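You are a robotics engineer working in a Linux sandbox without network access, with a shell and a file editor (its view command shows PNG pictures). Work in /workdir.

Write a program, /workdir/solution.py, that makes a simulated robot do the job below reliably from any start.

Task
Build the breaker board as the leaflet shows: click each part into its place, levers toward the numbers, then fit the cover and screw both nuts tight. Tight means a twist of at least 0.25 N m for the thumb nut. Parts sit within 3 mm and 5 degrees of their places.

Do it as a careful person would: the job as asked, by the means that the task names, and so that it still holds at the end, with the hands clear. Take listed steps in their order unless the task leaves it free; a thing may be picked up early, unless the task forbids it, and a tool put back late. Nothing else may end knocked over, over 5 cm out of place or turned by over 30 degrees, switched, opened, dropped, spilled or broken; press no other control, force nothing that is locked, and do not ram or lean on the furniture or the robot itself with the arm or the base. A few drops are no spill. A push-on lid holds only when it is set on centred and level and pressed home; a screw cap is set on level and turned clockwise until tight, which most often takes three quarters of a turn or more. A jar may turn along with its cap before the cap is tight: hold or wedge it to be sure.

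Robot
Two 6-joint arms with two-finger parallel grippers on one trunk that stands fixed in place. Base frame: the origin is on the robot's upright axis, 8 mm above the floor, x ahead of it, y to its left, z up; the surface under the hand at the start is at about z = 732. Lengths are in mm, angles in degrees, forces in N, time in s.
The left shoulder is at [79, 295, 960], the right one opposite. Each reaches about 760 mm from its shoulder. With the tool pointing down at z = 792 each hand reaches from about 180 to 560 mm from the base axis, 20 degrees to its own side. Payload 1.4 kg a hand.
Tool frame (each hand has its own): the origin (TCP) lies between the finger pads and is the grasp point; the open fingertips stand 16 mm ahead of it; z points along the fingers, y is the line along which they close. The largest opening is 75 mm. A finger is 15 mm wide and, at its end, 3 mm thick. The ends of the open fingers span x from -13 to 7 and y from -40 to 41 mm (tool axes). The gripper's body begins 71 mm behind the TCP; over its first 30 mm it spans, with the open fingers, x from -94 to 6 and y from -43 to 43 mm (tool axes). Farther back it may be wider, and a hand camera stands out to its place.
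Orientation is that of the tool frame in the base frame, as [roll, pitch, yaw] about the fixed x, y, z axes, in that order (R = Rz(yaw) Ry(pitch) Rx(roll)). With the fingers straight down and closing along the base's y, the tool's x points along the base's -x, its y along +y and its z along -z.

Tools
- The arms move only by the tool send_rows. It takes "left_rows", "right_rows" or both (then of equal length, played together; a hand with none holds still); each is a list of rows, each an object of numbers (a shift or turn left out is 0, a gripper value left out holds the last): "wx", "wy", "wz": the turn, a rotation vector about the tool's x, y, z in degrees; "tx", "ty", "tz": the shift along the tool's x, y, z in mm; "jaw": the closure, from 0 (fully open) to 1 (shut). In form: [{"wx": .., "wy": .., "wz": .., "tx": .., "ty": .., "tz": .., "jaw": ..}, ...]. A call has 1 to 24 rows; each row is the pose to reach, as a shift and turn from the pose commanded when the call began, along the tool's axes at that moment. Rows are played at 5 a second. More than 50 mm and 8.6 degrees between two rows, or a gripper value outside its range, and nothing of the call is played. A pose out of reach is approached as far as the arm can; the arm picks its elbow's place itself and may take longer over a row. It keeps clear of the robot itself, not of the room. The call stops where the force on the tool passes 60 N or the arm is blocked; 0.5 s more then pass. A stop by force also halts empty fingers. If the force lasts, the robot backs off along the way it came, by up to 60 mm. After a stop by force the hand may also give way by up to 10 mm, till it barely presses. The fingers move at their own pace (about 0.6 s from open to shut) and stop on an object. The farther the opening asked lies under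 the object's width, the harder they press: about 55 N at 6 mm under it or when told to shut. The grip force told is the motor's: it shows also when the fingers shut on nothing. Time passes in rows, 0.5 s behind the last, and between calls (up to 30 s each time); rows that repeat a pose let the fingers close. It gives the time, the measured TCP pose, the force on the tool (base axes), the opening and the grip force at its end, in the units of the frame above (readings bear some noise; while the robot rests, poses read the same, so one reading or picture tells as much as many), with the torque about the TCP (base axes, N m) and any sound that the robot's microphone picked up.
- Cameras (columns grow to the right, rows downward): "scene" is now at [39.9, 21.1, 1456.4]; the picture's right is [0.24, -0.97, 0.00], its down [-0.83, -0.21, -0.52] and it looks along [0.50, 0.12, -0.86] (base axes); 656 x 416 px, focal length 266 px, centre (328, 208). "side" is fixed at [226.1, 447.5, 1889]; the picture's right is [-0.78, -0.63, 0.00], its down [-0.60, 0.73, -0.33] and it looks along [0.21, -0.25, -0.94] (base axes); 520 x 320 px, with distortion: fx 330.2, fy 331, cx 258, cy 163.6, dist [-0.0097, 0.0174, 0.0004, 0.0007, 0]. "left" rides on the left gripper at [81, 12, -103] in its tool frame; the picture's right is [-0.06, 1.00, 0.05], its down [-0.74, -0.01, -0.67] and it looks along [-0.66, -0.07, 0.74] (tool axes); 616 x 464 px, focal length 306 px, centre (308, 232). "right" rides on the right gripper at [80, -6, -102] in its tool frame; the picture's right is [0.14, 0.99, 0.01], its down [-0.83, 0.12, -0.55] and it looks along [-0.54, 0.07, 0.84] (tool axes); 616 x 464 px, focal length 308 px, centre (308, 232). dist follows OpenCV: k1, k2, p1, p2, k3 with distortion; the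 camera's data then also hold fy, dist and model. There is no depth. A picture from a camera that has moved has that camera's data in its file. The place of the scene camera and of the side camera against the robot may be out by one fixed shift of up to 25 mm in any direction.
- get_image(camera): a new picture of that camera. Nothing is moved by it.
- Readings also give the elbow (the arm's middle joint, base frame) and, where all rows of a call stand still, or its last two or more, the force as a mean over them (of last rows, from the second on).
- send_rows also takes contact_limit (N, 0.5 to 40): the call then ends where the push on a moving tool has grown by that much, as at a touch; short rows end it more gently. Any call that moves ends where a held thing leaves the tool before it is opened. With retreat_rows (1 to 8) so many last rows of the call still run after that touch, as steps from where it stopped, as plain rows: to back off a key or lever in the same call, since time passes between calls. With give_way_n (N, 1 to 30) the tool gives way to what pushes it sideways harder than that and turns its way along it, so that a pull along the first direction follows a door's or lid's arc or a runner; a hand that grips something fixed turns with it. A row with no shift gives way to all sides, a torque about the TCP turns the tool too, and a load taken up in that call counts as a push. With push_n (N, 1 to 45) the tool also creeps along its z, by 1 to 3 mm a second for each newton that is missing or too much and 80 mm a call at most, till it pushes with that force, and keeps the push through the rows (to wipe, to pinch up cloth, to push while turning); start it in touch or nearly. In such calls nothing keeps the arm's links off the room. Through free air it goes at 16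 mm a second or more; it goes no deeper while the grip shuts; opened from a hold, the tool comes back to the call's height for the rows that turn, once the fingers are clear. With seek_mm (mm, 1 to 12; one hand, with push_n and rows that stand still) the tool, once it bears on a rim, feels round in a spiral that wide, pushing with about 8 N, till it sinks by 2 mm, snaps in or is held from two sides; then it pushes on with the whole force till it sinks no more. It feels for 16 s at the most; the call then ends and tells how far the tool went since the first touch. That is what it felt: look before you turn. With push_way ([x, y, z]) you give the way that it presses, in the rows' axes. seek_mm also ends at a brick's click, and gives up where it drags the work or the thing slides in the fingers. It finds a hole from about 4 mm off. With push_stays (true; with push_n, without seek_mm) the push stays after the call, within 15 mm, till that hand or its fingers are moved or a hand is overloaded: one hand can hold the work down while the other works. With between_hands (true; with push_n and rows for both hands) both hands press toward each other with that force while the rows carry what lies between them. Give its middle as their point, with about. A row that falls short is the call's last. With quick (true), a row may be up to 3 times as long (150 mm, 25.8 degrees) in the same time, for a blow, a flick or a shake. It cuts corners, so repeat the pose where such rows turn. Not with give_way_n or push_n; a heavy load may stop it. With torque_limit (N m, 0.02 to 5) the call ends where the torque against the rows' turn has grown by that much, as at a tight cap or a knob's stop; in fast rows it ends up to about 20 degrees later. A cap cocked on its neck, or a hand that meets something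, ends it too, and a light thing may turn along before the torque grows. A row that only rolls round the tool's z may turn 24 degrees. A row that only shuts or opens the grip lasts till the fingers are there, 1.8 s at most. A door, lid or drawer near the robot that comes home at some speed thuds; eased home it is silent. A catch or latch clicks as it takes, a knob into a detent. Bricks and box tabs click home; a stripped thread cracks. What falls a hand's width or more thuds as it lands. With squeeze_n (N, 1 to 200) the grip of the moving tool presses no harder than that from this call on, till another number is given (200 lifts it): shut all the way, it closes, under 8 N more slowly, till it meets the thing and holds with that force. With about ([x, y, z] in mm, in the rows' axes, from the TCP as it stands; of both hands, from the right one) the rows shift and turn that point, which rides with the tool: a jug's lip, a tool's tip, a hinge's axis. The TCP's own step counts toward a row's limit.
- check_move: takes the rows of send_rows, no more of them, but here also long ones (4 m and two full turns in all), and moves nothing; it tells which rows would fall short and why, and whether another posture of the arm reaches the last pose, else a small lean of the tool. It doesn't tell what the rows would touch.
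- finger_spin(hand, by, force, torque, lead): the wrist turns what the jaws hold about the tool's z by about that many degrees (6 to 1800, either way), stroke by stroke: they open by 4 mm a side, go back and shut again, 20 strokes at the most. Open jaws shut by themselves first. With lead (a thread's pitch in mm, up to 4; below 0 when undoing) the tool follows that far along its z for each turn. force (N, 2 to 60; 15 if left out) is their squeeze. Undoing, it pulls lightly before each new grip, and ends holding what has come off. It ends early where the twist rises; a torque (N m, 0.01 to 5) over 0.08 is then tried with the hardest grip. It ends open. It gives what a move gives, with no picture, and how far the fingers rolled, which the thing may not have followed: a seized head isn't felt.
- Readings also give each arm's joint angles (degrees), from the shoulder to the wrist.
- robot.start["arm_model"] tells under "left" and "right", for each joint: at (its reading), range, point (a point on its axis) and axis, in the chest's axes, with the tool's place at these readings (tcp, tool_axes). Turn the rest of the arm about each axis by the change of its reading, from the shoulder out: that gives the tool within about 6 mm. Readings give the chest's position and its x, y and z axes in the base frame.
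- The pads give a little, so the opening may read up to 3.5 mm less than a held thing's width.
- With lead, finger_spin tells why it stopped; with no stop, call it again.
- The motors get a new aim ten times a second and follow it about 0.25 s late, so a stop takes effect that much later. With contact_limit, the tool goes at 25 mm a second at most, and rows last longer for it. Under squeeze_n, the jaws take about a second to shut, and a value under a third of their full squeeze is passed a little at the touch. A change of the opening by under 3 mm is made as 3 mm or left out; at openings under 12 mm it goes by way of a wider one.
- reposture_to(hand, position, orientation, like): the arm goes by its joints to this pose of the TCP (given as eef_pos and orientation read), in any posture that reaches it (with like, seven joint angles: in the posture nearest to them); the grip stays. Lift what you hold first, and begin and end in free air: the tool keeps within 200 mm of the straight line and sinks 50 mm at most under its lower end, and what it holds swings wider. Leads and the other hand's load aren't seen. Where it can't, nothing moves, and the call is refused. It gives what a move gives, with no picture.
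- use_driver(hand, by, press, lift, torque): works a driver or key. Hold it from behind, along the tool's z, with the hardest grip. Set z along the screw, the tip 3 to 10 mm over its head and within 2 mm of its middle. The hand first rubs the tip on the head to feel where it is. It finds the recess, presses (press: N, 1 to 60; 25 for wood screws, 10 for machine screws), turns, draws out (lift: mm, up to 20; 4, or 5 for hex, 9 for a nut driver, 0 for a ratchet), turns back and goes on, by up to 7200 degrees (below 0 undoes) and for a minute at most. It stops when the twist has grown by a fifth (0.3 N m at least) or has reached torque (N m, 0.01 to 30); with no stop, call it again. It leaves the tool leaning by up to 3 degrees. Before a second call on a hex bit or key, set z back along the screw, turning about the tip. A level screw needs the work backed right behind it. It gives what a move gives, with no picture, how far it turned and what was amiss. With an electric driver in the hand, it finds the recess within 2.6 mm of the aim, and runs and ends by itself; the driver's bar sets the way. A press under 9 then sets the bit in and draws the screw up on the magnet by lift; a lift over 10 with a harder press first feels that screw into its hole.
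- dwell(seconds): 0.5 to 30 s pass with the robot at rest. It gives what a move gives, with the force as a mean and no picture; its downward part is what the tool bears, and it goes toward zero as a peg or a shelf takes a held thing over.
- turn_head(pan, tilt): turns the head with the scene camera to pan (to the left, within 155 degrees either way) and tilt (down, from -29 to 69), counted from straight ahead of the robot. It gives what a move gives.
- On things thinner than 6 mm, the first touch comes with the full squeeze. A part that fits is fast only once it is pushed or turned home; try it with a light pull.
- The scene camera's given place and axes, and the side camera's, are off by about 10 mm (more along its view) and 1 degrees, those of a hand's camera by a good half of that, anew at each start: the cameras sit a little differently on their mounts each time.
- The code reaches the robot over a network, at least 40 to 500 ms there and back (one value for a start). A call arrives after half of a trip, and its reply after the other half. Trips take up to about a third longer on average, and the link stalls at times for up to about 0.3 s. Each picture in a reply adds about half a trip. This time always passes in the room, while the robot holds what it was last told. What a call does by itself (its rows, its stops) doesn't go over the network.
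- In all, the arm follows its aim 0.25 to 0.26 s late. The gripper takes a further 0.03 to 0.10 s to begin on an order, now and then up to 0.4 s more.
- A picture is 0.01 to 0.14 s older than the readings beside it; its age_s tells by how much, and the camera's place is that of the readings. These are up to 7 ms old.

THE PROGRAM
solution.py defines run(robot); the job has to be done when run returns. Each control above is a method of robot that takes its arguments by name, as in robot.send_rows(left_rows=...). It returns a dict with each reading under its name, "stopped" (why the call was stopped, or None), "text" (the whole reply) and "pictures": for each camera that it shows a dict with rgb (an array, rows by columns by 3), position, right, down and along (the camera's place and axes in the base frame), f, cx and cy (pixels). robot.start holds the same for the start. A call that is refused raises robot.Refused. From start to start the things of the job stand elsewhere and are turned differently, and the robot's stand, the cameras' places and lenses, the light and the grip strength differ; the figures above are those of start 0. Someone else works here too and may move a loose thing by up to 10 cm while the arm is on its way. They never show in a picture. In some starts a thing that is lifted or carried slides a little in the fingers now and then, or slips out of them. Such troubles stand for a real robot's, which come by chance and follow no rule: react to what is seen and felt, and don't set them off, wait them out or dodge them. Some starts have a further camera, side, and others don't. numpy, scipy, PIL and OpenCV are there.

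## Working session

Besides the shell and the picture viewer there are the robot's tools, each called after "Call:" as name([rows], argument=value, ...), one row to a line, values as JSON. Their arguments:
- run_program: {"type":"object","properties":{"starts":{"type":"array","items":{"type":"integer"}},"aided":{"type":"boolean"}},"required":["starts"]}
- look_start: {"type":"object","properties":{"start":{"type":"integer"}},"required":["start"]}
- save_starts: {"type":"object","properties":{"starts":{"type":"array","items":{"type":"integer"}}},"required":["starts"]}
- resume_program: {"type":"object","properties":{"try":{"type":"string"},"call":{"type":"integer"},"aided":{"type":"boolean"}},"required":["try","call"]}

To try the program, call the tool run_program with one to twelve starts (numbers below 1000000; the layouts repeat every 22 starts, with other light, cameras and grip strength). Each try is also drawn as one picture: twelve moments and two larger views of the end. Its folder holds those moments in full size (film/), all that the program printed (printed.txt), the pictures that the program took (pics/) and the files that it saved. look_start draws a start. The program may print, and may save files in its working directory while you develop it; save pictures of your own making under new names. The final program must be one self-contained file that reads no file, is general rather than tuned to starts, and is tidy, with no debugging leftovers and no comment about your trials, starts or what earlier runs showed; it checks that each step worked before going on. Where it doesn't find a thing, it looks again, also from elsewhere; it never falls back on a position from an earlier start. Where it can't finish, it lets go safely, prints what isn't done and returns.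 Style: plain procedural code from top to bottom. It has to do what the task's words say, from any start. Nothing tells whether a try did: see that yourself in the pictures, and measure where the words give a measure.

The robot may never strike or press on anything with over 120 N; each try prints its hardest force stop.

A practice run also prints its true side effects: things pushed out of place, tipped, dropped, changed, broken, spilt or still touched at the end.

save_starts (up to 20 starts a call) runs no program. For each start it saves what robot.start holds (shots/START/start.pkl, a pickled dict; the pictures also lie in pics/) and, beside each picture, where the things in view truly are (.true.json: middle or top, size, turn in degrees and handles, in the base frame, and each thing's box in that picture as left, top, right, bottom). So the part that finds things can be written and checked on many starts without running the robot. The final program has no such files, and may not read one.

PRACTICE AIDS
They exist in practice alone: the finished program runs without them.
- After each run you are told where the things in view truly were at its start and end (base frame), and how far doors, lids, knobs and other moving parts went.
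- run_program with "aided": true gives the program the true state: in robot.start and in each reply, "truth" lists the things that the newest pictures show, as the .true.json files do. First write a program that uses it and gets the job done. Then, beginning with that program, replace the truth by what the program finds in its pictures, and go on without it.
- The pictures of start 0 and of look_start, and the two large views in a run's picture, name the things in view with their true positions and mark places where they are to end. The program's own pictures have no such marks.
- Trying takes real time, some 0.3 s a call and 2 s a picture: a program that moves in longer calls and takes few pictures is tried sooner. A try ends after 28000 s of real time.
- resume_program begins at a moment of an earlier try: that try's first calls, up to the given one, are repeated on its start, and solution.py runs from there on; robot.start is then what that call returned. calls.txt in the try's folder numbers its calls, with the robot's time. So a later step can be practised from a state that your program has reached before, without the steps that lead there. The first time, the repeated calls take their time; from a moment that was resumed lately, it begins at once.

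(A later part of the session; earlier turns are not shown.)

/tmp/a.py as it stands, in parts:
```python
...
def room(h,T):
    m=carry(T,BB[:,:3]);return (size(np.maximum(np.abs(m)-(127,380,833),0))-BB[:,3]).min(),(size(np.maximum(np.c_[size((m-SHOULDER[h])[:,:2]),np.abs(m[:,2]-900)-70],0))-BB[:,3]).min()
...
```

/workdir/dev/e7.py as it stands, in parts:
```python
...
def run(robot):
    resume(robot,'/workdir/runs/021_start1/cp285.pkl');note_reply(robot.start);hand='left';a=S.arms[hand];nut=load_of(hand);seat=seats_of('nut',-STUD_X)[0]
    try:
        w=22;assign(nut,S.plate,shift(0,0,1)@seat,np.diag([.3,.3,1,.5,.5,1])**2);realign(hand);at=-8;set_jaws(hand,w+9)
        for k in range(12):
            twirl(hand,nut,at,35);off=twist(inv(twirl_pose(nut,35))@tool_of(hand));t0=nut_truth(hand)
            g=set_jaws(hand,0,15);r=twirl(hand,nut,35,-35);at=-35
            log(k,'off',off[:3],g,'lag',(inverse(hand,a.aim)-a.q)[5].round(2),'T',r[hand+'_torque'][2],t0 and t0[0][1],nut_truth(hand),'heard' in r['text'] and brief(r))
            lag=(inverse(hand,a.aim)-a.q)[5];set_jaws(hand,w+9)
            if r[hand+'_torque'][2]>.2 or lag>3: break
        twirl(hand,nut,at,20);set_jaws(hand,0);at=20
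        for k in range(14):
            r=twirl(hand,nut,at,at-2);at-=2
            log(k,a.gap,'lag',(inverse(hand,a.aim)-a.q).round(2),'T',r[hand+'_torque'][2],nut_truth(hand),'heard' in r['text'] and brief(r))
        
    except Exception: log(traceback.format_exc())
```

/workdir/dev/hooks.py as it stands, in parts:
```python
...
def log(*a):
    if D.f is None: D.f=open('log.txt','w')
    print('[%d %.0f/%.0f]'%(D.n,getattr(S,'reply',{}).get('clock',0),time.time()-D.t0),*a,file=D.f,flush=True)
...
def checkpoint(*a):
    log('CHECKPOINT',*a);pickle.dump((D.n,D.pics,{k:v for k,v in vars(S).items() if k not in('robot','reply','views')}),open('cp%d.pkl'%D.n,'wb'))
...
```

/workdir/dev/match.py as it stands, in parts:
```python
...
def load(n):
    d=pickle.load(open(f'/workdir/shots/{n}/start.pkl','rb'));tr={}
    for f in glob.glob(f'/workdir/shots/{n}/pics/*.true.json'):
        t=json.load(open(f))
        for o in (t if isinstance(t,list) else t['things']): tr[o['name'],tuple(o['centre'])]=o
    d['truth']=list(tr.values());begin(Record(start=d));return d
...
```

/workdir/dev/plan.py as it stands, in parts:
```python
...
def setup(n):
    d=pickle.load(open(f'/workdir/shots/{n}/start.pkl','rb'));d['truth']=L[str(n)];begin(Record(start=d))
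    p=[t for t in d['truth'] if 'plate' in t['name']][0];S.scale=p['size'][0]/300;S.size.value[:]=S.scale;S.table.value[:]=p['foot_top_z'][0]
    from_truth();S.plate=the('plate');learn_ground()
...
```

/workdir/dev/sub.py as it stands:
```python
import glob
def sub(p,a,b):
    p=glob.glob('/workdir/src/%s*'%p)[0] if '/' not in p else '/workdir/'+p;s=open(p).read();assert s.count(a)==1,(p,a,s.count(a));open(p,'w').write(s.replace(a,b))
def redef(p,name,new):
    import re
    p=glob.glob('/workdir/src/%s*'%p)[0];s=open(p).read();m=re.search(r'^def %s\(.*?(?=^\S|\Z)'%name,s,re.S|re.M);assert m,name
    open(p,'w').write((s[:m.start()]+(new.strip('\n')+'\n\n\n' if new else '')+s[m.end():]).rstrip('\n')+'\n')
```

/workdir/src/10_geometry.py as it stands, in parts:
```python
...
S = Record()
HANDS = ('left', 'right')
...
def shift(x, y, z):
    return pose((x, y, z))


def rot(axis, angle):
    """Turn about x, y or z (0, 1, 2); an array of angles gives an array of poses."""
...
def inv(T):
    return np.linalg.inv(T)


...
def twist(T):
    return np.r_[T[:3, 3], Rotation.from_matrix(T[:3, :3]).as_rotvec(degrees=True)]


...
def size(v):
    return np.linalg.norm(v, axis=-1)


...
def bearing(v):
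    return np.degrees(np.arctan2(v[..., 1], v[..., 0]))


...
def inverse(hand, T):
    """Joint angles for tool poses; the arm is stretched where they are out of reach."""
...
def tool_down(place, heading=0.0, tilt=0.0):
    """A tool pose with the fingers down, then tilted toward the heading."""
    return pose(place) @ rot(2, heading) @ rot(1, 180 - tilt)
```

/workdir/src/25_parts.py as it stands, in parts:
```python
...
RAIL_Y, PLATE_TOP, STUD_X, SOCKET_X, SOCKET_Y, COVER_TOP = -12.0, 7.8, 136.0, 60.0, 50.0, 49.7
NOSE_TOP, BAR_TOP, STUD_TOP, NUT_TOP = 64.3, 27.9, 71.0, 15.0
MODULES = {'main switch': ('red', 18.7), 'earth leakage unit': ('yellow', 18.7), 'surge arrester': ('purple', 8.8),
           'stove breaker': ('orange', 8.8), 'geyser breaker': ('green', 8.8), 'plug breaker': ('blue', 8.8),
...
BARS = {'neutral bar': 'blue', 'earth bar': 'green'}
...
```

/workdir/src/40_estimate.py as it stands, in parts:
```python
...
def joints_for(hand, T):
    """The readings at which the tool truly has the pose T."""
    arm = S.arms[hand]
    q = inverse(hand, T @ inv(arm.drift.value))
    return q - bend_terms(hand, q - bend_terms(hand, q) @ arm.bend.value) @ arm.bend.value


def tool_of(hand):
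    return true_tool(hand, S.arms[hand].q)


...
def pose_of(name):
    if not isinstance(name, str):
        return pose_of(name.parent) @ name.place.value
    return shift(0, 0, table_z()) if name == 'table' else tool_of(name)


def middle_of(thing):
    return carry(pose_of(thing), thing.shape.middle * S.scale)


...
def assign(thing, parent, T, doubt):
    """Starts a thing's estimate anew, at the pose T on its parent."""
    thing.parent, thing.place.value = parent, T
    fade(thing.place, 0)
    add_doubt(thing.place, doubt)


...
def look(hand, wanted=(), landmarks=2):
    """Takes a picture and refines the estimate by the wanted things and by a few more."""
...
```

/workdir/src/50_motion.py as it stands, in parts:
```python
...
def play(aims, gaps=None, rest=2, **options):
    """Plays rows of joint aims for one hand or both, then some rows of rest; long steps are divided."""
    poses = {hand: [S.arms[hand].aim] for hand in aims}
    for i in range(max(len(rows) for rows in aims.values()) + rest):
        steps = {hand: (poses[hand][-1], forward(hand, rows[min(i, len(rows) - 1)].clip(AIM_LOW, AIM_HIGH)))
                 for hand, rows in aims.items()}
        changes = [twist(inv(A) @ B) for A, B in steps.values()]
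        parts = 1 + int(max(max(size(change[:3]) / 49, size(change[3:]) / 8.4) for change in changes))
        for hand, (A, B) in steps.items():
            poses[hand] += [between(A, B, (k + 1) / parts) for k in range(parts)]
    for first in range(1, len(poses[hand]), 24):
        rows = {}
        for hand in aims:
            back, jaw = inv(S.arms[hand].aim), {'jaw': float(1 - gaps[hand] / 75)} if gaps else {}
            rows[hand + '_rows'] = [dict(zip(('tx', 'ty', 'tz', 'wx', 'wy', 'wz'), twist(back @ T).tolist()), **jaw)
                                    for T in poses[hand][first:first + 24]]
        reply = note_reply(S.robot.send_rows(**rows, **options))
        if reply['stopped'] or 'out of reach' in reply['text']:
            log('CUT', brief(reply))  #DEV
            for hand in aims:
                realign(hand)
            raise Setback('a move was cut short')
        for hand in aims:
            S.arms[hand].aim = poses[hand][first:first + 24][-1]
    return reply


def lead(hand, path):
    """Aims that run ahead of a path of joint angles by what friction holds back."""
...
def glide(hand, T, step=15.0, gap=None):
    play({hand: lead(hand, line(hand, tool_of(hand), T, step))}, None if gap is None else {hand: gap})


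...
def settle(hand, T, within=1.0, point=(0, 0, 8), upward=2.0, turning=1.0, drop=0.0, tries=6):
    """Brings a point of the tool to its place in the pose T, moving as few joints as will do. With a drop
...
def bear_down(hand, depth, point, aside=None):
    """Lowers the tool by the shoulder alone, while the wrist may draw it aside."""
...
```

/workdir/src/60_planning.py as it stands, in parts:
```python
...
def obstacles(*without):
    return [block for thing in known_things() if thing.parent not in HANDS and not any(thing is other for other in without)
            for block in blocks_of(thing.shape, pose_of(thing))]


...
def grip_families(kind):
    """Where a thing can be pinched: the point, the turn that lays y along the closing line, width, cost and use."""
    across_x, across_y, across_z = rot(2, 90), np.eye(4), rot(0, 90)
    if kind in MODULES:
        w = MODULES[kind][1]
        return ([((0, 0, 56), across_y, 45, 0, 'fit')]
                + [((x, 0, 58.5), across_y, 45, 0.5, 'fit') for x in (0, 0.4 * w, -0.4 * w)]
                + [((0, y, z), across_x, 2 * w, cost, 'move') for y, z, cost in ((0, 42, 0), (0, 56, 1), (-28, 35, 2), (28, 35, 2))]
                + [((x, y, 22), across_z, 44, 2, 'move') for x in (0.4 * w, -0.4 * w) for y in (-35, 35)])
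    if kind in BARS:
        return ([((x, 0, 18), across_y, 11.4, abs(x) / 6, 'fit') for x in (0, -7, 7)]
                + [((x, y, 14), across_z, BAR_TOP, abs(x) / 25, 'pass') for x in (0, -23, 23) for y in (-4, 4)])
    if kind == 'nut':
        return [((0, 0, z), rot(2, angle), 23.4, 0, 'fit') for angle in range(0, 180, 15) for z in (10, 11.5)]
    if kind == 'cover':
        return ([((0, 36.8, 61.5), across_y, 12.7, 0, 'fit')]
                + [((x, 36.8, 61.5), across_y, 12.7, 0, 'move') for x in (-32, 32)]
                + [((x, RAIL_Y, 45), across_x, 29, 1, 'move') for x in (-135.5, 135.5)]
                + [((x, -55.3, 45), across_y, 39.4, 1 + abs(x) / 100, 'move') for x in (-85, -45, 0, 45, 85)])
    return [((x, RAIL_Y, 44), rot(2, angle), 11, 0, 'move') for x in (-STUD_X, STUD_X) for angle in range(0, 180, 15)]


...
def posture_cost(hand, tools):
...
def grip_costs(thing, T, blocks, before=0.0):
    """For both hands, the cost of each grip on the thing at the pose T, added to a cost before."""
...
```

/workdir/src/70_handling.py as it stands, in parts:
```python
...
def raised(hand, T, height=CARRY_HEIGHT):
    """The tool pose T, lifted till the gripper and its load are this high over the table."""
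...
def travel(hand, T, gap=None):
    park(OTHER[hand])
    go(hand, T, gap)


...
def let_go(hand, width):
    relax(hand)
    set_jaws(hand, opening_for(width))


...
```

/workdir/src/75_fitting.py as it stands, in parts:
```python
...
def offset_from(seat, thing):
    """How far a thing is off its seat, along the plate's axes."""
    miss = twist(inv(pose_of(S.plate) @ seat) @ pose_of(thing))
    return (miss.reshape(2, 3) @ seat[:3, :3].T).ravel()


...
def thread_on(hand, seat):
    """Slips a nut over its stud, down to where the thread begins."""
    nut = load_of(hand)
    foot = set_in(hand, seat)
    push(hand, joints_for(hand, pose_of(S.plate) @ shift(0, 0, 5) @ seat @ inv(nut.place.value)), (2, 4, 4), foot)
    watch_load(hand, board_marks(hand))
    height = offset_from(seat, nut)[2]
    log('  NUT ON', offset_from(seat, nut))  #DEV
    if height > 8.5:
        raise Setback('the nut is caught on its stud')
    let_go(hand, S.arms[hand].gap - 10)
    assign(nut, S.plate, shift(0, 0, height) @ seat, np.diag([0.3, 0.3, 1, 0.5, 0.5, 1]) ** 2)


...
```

```bash
cd /workdir && python3 - <<'E'
exec(open('dev/sub.py').read())
sub('50','''        parts = 1 + int(max(max(size(change[:3]) / 49, size(change[3:]) / 8.4) for change in changes))
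''','''        longest = max(max(size(change[:3]) / 49, size(change[3:]) / 8.4) for change in changes)
        parts = 1 + int(longest / (3 if options.get('quick') else 1))
''')
sub('50','twist(back @ T).tolist()','twist(back @ T).round(6).tolist()')
sub('75','''    assign(nut, S.plate, shift(0, 0, height) @ seat, np.diag([0.3, 0.3, 1, 0.5, 0.5, 1]) ** 2)
''','''    assign(nut, S.plate, shift(0, 0, THREAD) @ seat, np.diag([0.3, 0.3, 1, 0.5, 0.5, 1]) ** 2)
    glide(hand, raised(hand, tool_of(hand)))
''')
sub('75','''    height = offset_from(seat, nut)[2]
''','')
sub('75','if height > 8.5:','if offset_from(seat, nut)[2] > THREAD + 3:')
sub('75','shift(0, 0, 5) @ seat @ inv(nut','shift(0, 0, THREAD) @ seat @ inv(nut')
sub('25','NOSE_TOP, BAR_TOP, STUD_TOP, NUT_TOP = 64.3, 27.9, 71.0, 15.0','NOSE_TOP, BAR_TOP, STUD_TOP, NUT_TOP = 64.3, 27.9, 71.0, 15.0\nNUT_WIDTH, THREAD, PITCH = 23.4, 6.0, 0.9')
sub('60',"rot(2, angle), 23.4, 0","rot(2, angle), NUT_WIDTH, 0")
redef('75','twirl_pose','')
redef('75','twirl','''
def round_nut(nut, angle):
    """The tool round a nut on its stud, turned by an angle from where the fingers have most room."""
    place = nut.place.value[:3, 3] + (0, 0, NUT_TOP * S.scale + 8.5)
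    return pose_of(S.plate) @ tool_down(place, 180 * (place[0] > 0) + angle) @ shift(6, 0, 0)


def stroke(hand, nut, angle, shut, **options):
    """Opens or shuts the jaws, then turns the tool round the nut to an angle; gives the twist that it feels."""
    start = bearing((inv(round_nut(nut, 0)) @ tool_of(hand))[0, :3])
    path = [joints_for(hand, round_nut(nut, step)) for step in np.linspace(start, angle, 2 + int(abs(angle - start) / 15))[1:]]
    aims = [inverse(hand, S.arms[hand].aim)] + lead(hand, path)
    return play({hand: aims}, {hand: 0 if shut else NUT_WIDTH * S.scale + 9}, 1, quick=True, **options)[hand + '_torque'][2]


def tighten(nut):
    """Runs a nut down by some strokes and tries its hold; tells whether it is tight."""
    checkpoint('tighten')  #DEV
    angles = np.arange(-35, 36, 5)
    costs = {hand: np.minimum(posture_cost(hand, round_nut(nut, angles)), 20) for hand in HANDS}
    hand = min(HANDS, key=lambda hand: costs[hand].sum())
    angles = angles[costs[hand] <= max(np.sort(costs[hand])[4], 19)]
    marks = [next(thing for thing in S.things if thing.kind == 'cover')]
    travel(hand, shift(0, 0, 22) @ round_nut(nut, angles.mean()), NUT_WIDTH * S.scale + 16)
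    look(hand, [S.plate] + marks, 0)
    settle(hand, round_nut(nut, angles.mean()), 2, upward=4, turning=3, drop=16, tries=4)
    bear_down(hand, tool_of(hand)[2, 3] - round_nut(nut, 0)[2, 3], (0, 0, 8))
    idle = [0.1]
    for count in range(8 + int(360 * nut.place.value[2, 3] - 360 * (PLATE_TOP + COVER_TOP) * S.scale) // int(PITCH * np.ptp(angles))):
        stroke(hand, nut, angles[-1], False)
        if count % 8 == 0:
            look(hand, marks, 0)
        settle(hand, round_nut(nut, angles[-1]), 3.5, upward=2.5, turning=6, tries=2)
        log('  stroke', count, twist(inv(round_nut(nut, angles[-1])) @ tool_of(hand))[:3], idle[-1])  #DEV
        try:
            idle.append(stroke(hand, nut, angles[0], True, squeeze_n=30, torque_limit=0.2))
        except Setback:
            break
        if idle[-1] > np.median(idle) + 0.2 or S.arms[hand].gap < NUT_WIDTH * S.scale - 4:
            break
        nut.place.value[2, 3] = max(nut.place.value[2, 3] - PITCH * np.ptp(angles) / 360, (PLATE_TOP + COVER_TOP) * S.scale)
    stroke(hand, nut, angles.mean() + 12, False)
    tight = any(stroke(hand, nut, angle, True, squeeze_n=200) > np.median(idle) + 0.4 for angle in angles.mean() + np.arange(8, -17, -4))
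    log('  TIGHT', tight, count, S.reply[hand + '_torque'], np.median(idle), S.arms[hand].gap)  #DEV
    let_go(hand, NUT_WIDTH * S.scale - 10)
    glide(hand, raised(hand, tool_of(hand)))
    return tight
''')
E
(python3 dev/plan.py v/a.png 0 1 2 3 4 5 6 7 8 9 10 & python3 dev/plan.py v/b.png 11 12 13 14 15 16 17 18 19 20 21; wait) 2>&1 | sort -n | cut -c1-420
```

```text
0: plate [355.  50.] -80 c23 w4.3 [52, 52] | nut>l15:8 plur>l38:12 neul>l15:24 | neul!l8:14 (pass 22) earb!r15:15 (pass 17) maiw>l30:13 earl>r45:12 gey >r60:17 ligb>r60:18 blan>l0:20 blan>l38:13 cov>l52:20 nut!l180:inf 8s
1: plate [355.  25.] -80 c15 w2.8 [30, 45] | sura>l8:8 nut>l7:10 earb>r0:21 | neul!l15:14 (pass 8) earb!r15:12 (pass 7) maiw>l0:25 maiw>l45:12 earl>r30:37 earl>r38:16 stob>r45:14 gey >l8:9 plur!r7:12 ligb>r30:10 blan>l7:25 blan>l45:14 cov>l0:18 11s
2: plate [355.   0.] -90 c18 w3.4 [45, 45] | nut>l0:8 earb>l0:14 neul>r15:20 nut>l38:14 | neul!r15:11 (pass 12) (pass 17) maiw>l0:17 maiw>l45:9 earl>r30:17 gey >r38:11 plur>r52:11 ligb>r60:14 blan>l23:17 cov>l52:27 cov!l8:10 nut>l0:31 nut>l8:31 nut>l0:31 nut>l0:36 14s
3: plate [330. -25.] -80 c15 w2.4 [15, 38] | nut>r15:9 plur>r30:11 earb>r0:34 | neul!l15:14 (pass 16) earb!r0:18 (pass 9) maiw>r23:26 maiw>l45:11 earl>l8:30 earl>l45:11 plur>r38:11 ligb>r38:11 blan>l8:25 blan>l38:15 cov>l15:16 nut!l180:inf nut!r0:13 11s
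4: plate [380.   0.] -90 c21 w4.4 [15, 45] | nut>l8:8 neul>r22:23 gey >r30:13 earb>l0:23 | neul!r0:10 (pass 18) earb!l0:10 (pass 18) maiw>r45:33 maiw>l38:13 earl>l38:12 sura>r60:17 stob>r30:17 plur>r38:12 blan>l38:15 cov>l38:21 cov!l15:10 8s
5: plate [330.   0.] -90 c16 w1.9 [45, 38] | nut>r15:9 earb>r15:26 maiw>l45:13 neul>l8:26 | neul!l8:12 (pass 7) earb!r8:13 (pass 12) earl>l15:19 earl>l45:10 sura>r30:14 stob>r30:14 gey >l38:11 blan>l45:13 cov>l60:30 cov!l23:9 9s
6: plate [355.   0.] -100 c18 w2.6 [52, 38] | stob>l15:10 nut>l8:11 nut>r8:9 earb>r0:24 | neul!r0:10 (pass 14) earb!r8:15 (pass 14) maiw>r8:24 maiw>r45:13 earl>l45:13 plur>r52:12 plur>r52:12 ligb>r38:12 blan>l0:22 blan>l38:14 cov>l45:26 cov!l23:11 nut!l180:inf 9s
7: plate [330.   0.] -100 c10 w1.6 [30, 23] | blan>r23:23 neul>r0:17 | neul!r15:12 (pass 18) earb!l90:inf maiw>l0:17 maiw>l45:10 earl>r30:14 gey >r7:10 plur>r30:11 blan>r38:13 cov>l45:26 cov!l0:10 nut>r38:25 nut!l0:12 nut!l180:inf 9s
8: plate [380.   0.] -100 c20 w4.4 [38, 38] | nut>r8:8 neul>l0:23 earb>l15:23 nut>r23:10 | neul!l15:14 (pass 8) earb!l0:10 (pass 18) maiw>l8:33 maiw>l45:13 earl>r45:43 earl>l45:14 ligb>r52:14 blan>l38:15 cov>l38:20 cov!l15:10 nut>r23:22 nut!l0:9 nut!r0:10 12s
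9: plate [355.   0.] -90 c19 w3.7 [30, 30] | nut>r0:8 neul>r8:20 ligb>l30:11 earb>l8:17 | (pass 11) (pass 14) maiw>l45:9 earl>r45:11 sura>r52:15 stob>r38:11 plur>r45:11 blan>l45:30 blan>l38:14 cov>l60:36 nut>l45:20 nut!l180:inf 9s
10: plate [380. -25.] 90 c21 w5.2 [52, 45] | neul>r0:22 nut>r15:8 | neul!r8:12 (pass 11) earb!l90:inf maiw>l8:24 maiw>l45:15 earl>r30:14 gey >r52:14 plur>r52:13 blan>l38:24 blan>l45:11 cov>l52:22 cov!l30:10 9s
11: plate [405.   0.] -100 c28 w6.4 [30, 45] | nut>r0:7 nut>l8:8 earl>r45:15 neul>r22:23 earb>r22:39 | neul!r22:13 (pass 6) earb!r15:20 (pass 17) maiw>l30:13 stob>r52:15 plur!r38:11 ligb>r52:14 blan>l8:24 blan>l45:16 cov>l45:24 cov!l23:14 nut!r0:9 8s
12: plate [355.   0.] -90 c20 w3.5 [23, 45] | nut>l23:9 nut>r23:10 neul>l0:22 earb>l0:21 plur>r45:13 | neul!l0:13 (pass 8) earb!l8:10 (pass 12) maiw>l8:19 maiw>l45:10 earl>r15:29 earl>r38:13 sura!l112:inf gey >r38:11 blan>l8:23 blan>l45:13 10s
13: plate [380.   0.] -90 c18 w4.3 [30, 45] | neul>l0:20 earb>l22:22 nut>r15:11 | neul!l15:14 (pass 8) earb!l0:10 (pass 18) maiw>l38:13 earl>r38:18 sura!l105:inf stob>r38:12 plur>r38:12 ligb>r45:13 ligb>r52:13 blan>l0:24 blan>l45:15 cov>l30:19 cov!l15:9 nut>r23:25 nut!r0:10 8s
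14: plate [330.   0.] -80 c14 w1.7 [23, 38] | nut>r8:8 stob>l0:9 nut>l0:8 earb>r0:20 | neul!r0:10 (pass 13) earb!r8:13 (pass 9) maiw>l8:21 maiw>l45:11 earl>r45:11 sura>r23:11 ligb>r45:12 blan>l38:15 cov>l45:19 cov!l15:9 nut!l180:inf nut>l7:25 nut!r0:13 8s
15: plate [330.  25.] -100 c14 w2.1 [38, 30] | ligb>l8:9 nut>l15:10 neul>r0:17 | (pass 15) earb!r15:11 (pass 11) maiw!l172:inf earl>l38:11 plur>r0:9 plur>r23:10 blan>l45:13 cov!l45:inf nut!l180:inf 6s
16: plate [380.   0.] -80 c26 w4.6 [38, 52] | nut>l30:11 stob>l23:11 nut>r30:16 ligb>r38:15 earb>l38:23 neul>l38:35 | neul!l45:21 (pass 16) earb!l38:11 (pass inf) maiw>r45:13 earl>l45:12 plur>r52:12 blan>l0:23 blan>l38:16 cov>l52:23 cov!l23:10 10s
17: plate [355.  25.] -90 c13 w2.9 [52, 30] | nut>r8:8 maiw>r0:36 | neul!l8:15 (pass 17) earb!r15:20 (pass 19) maiw>r38:14 earl>l38:14 gey >r0:10 ligb>r45:11 blan>l45:28 blan>l45:14 cov>l30:18 nut>l45:24 nut!l180:inf 8s
18: plate [355. -25.] -100 c21 w3.9 [45, 23] | earb>l38:22 nut>r8:10 nut>r30:11 neul>r15:20 blan>l30:26 | neul!r30:10 (pass 4) earb!l38:10 (pass 3) maiw>r8:27 maiw>r45:14 earl>l45:11 plur>r30:10 ligb>r45:11 ligb>l30:14 cov>l60:24 cov!l30:9 nut>r0:28 nut>r0:28 nut>r0:28 nut>r0:28 14s
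19: plate [355.   0.] -90 c15 w3.3 [45, 30] | earb>l15:17 blan>l23:18 neul>l0:23 | neul!l0:14 (pass 14) (pass 10) maiw>l30:12 earl>r8:24 earl>r45:11 sura>l30:10 gey >r38:15 ligb>r15:10 ligb>r38:11 cov>l52:20 nut!l180:inf 7s
20: plate [355. -25.] -100 c18 w3.6 [60, 30] | nut>l38:10 neul>r0:23 earb>l22:19 | (pass 16) earb!l45:9 (pass inf) maiw>l8:29 maiw>l45:14 earl>r52:44 earl>r45:17 sura>r8:10 gey >r15:9 ligb>r38:10 blan>l30:18 cov>l52:27 cov!r30:10 nut>l15:39 nut!r0:16 13s
21: plate [355.  50.] -80 c23 w3.7 [38, 52] | nut>r8:8 earb>l0:17 blan>r38:20 neul>r15:30 sura>r45:16 | neul!r15:15 (pass 12) earb!l8:11 (pass 13) maiw>l0:21 maiw>l45:10 earl>r45:16 gey >r30:12 plur>l38:11 ligb>l23:10 ligb>r52:14 cov>l52:32 cov>l38:19 cov!l15:10 nut>l45:23 nut>l38:23 14s
```

```bash
cd /workdir && cat > /tmp/a.py <<'E'
__name__='x';exec(open('/workdir/dev/plan.py').read())
for n in range(22):
    setup(n);o=[]
    for t in S.things[1:]:
        a=grip_costs(t,pose_of(t),obstacles(t)).min();b=grip_costs(t,pose_of(t),[]).min()
        if a>14: o.append('%s%s h%.0f %.0f/%.0f'%(t.kind[:7],middle_of(t)[:2].astype(int),bearing(pose_of(t)[:2,0 if t.kind in(*BARS,'cover') else 1]),a,b))
    print(n,' ; '.join(o))
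E
python3 /tmp/a.py; python3 -c "
import pickle
d=pickle.load(open('/workdir/shots/0/start.pkl','rb'));print([j['range'] for j in d['arm_model']['left']['joints']] if 'joints' in d['arm_model']['left'] else str(d['arm_model']['left'])[:900])"
```

```text
0 nut[748 -63] h-79 inf/inf
1 
2 
3 
4 
5 
6 
7 earth b[219 -17] h83 inf/inf
8 
9 blankin[652 463] h-118 inf/6 ; nut[ 654 -661] h-85 inf/inf
10 earth b[ 738 -383] h-120 inf/inf
11 
12 
13 surge a[ 676 -115] h-162 inf/3
14 
15 main sw[ 675 -434] h-118 inf/inf ; cover[824 353] h68 inf/inf
16 
17 nut[686  18] h12 inf/inf
18 
19 nut[665 -16] h91 inf/inf
20 earth l[ 692 -478] h131 15/7
21 cover[696 473] h-93 inf/3
{'at': [13.65, 10.48, 0.0, 87.8, 82.56, 90.29, 13.42], 'range': [[-148.0, 173.0], [-88.0, 118.0], [0.0, 0.0], [2.0, 175.0], [-88.0, 88.0], [2.0, 178.0], [-118.0, 118.0]], 'point': [[60.0, 300.0, -40.9], [79.4, 295.3, 0.0], [79.4, 295.3, 0.0], [126.1, 283.9, 259.6], [370.1, 224.7, 283.7], [407.4, 215.6, 209.1], [368.6, 225.2, 174.4]], 'axis': [[0.0, 0.0, -1.0], [0.236, 0.9717, 0.0], [0.0, 0.0, 0.0], [0.236, 0.9717, 0.0], [0.236, 0.9717, 0.0], [0.9716, -0.236, -0.0145], [0.013, -0.0083, 0.9999]], 'slides': [False, False, False, False, False, False, False], 'tcp': [322.9, 226.5, 44.0], 'tool_axes': [[-0.9999, 0.0041, 0.013], [0.0042, 1.0, 0.0082], [-0.013, 0.0083, -0.9999]]}
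```

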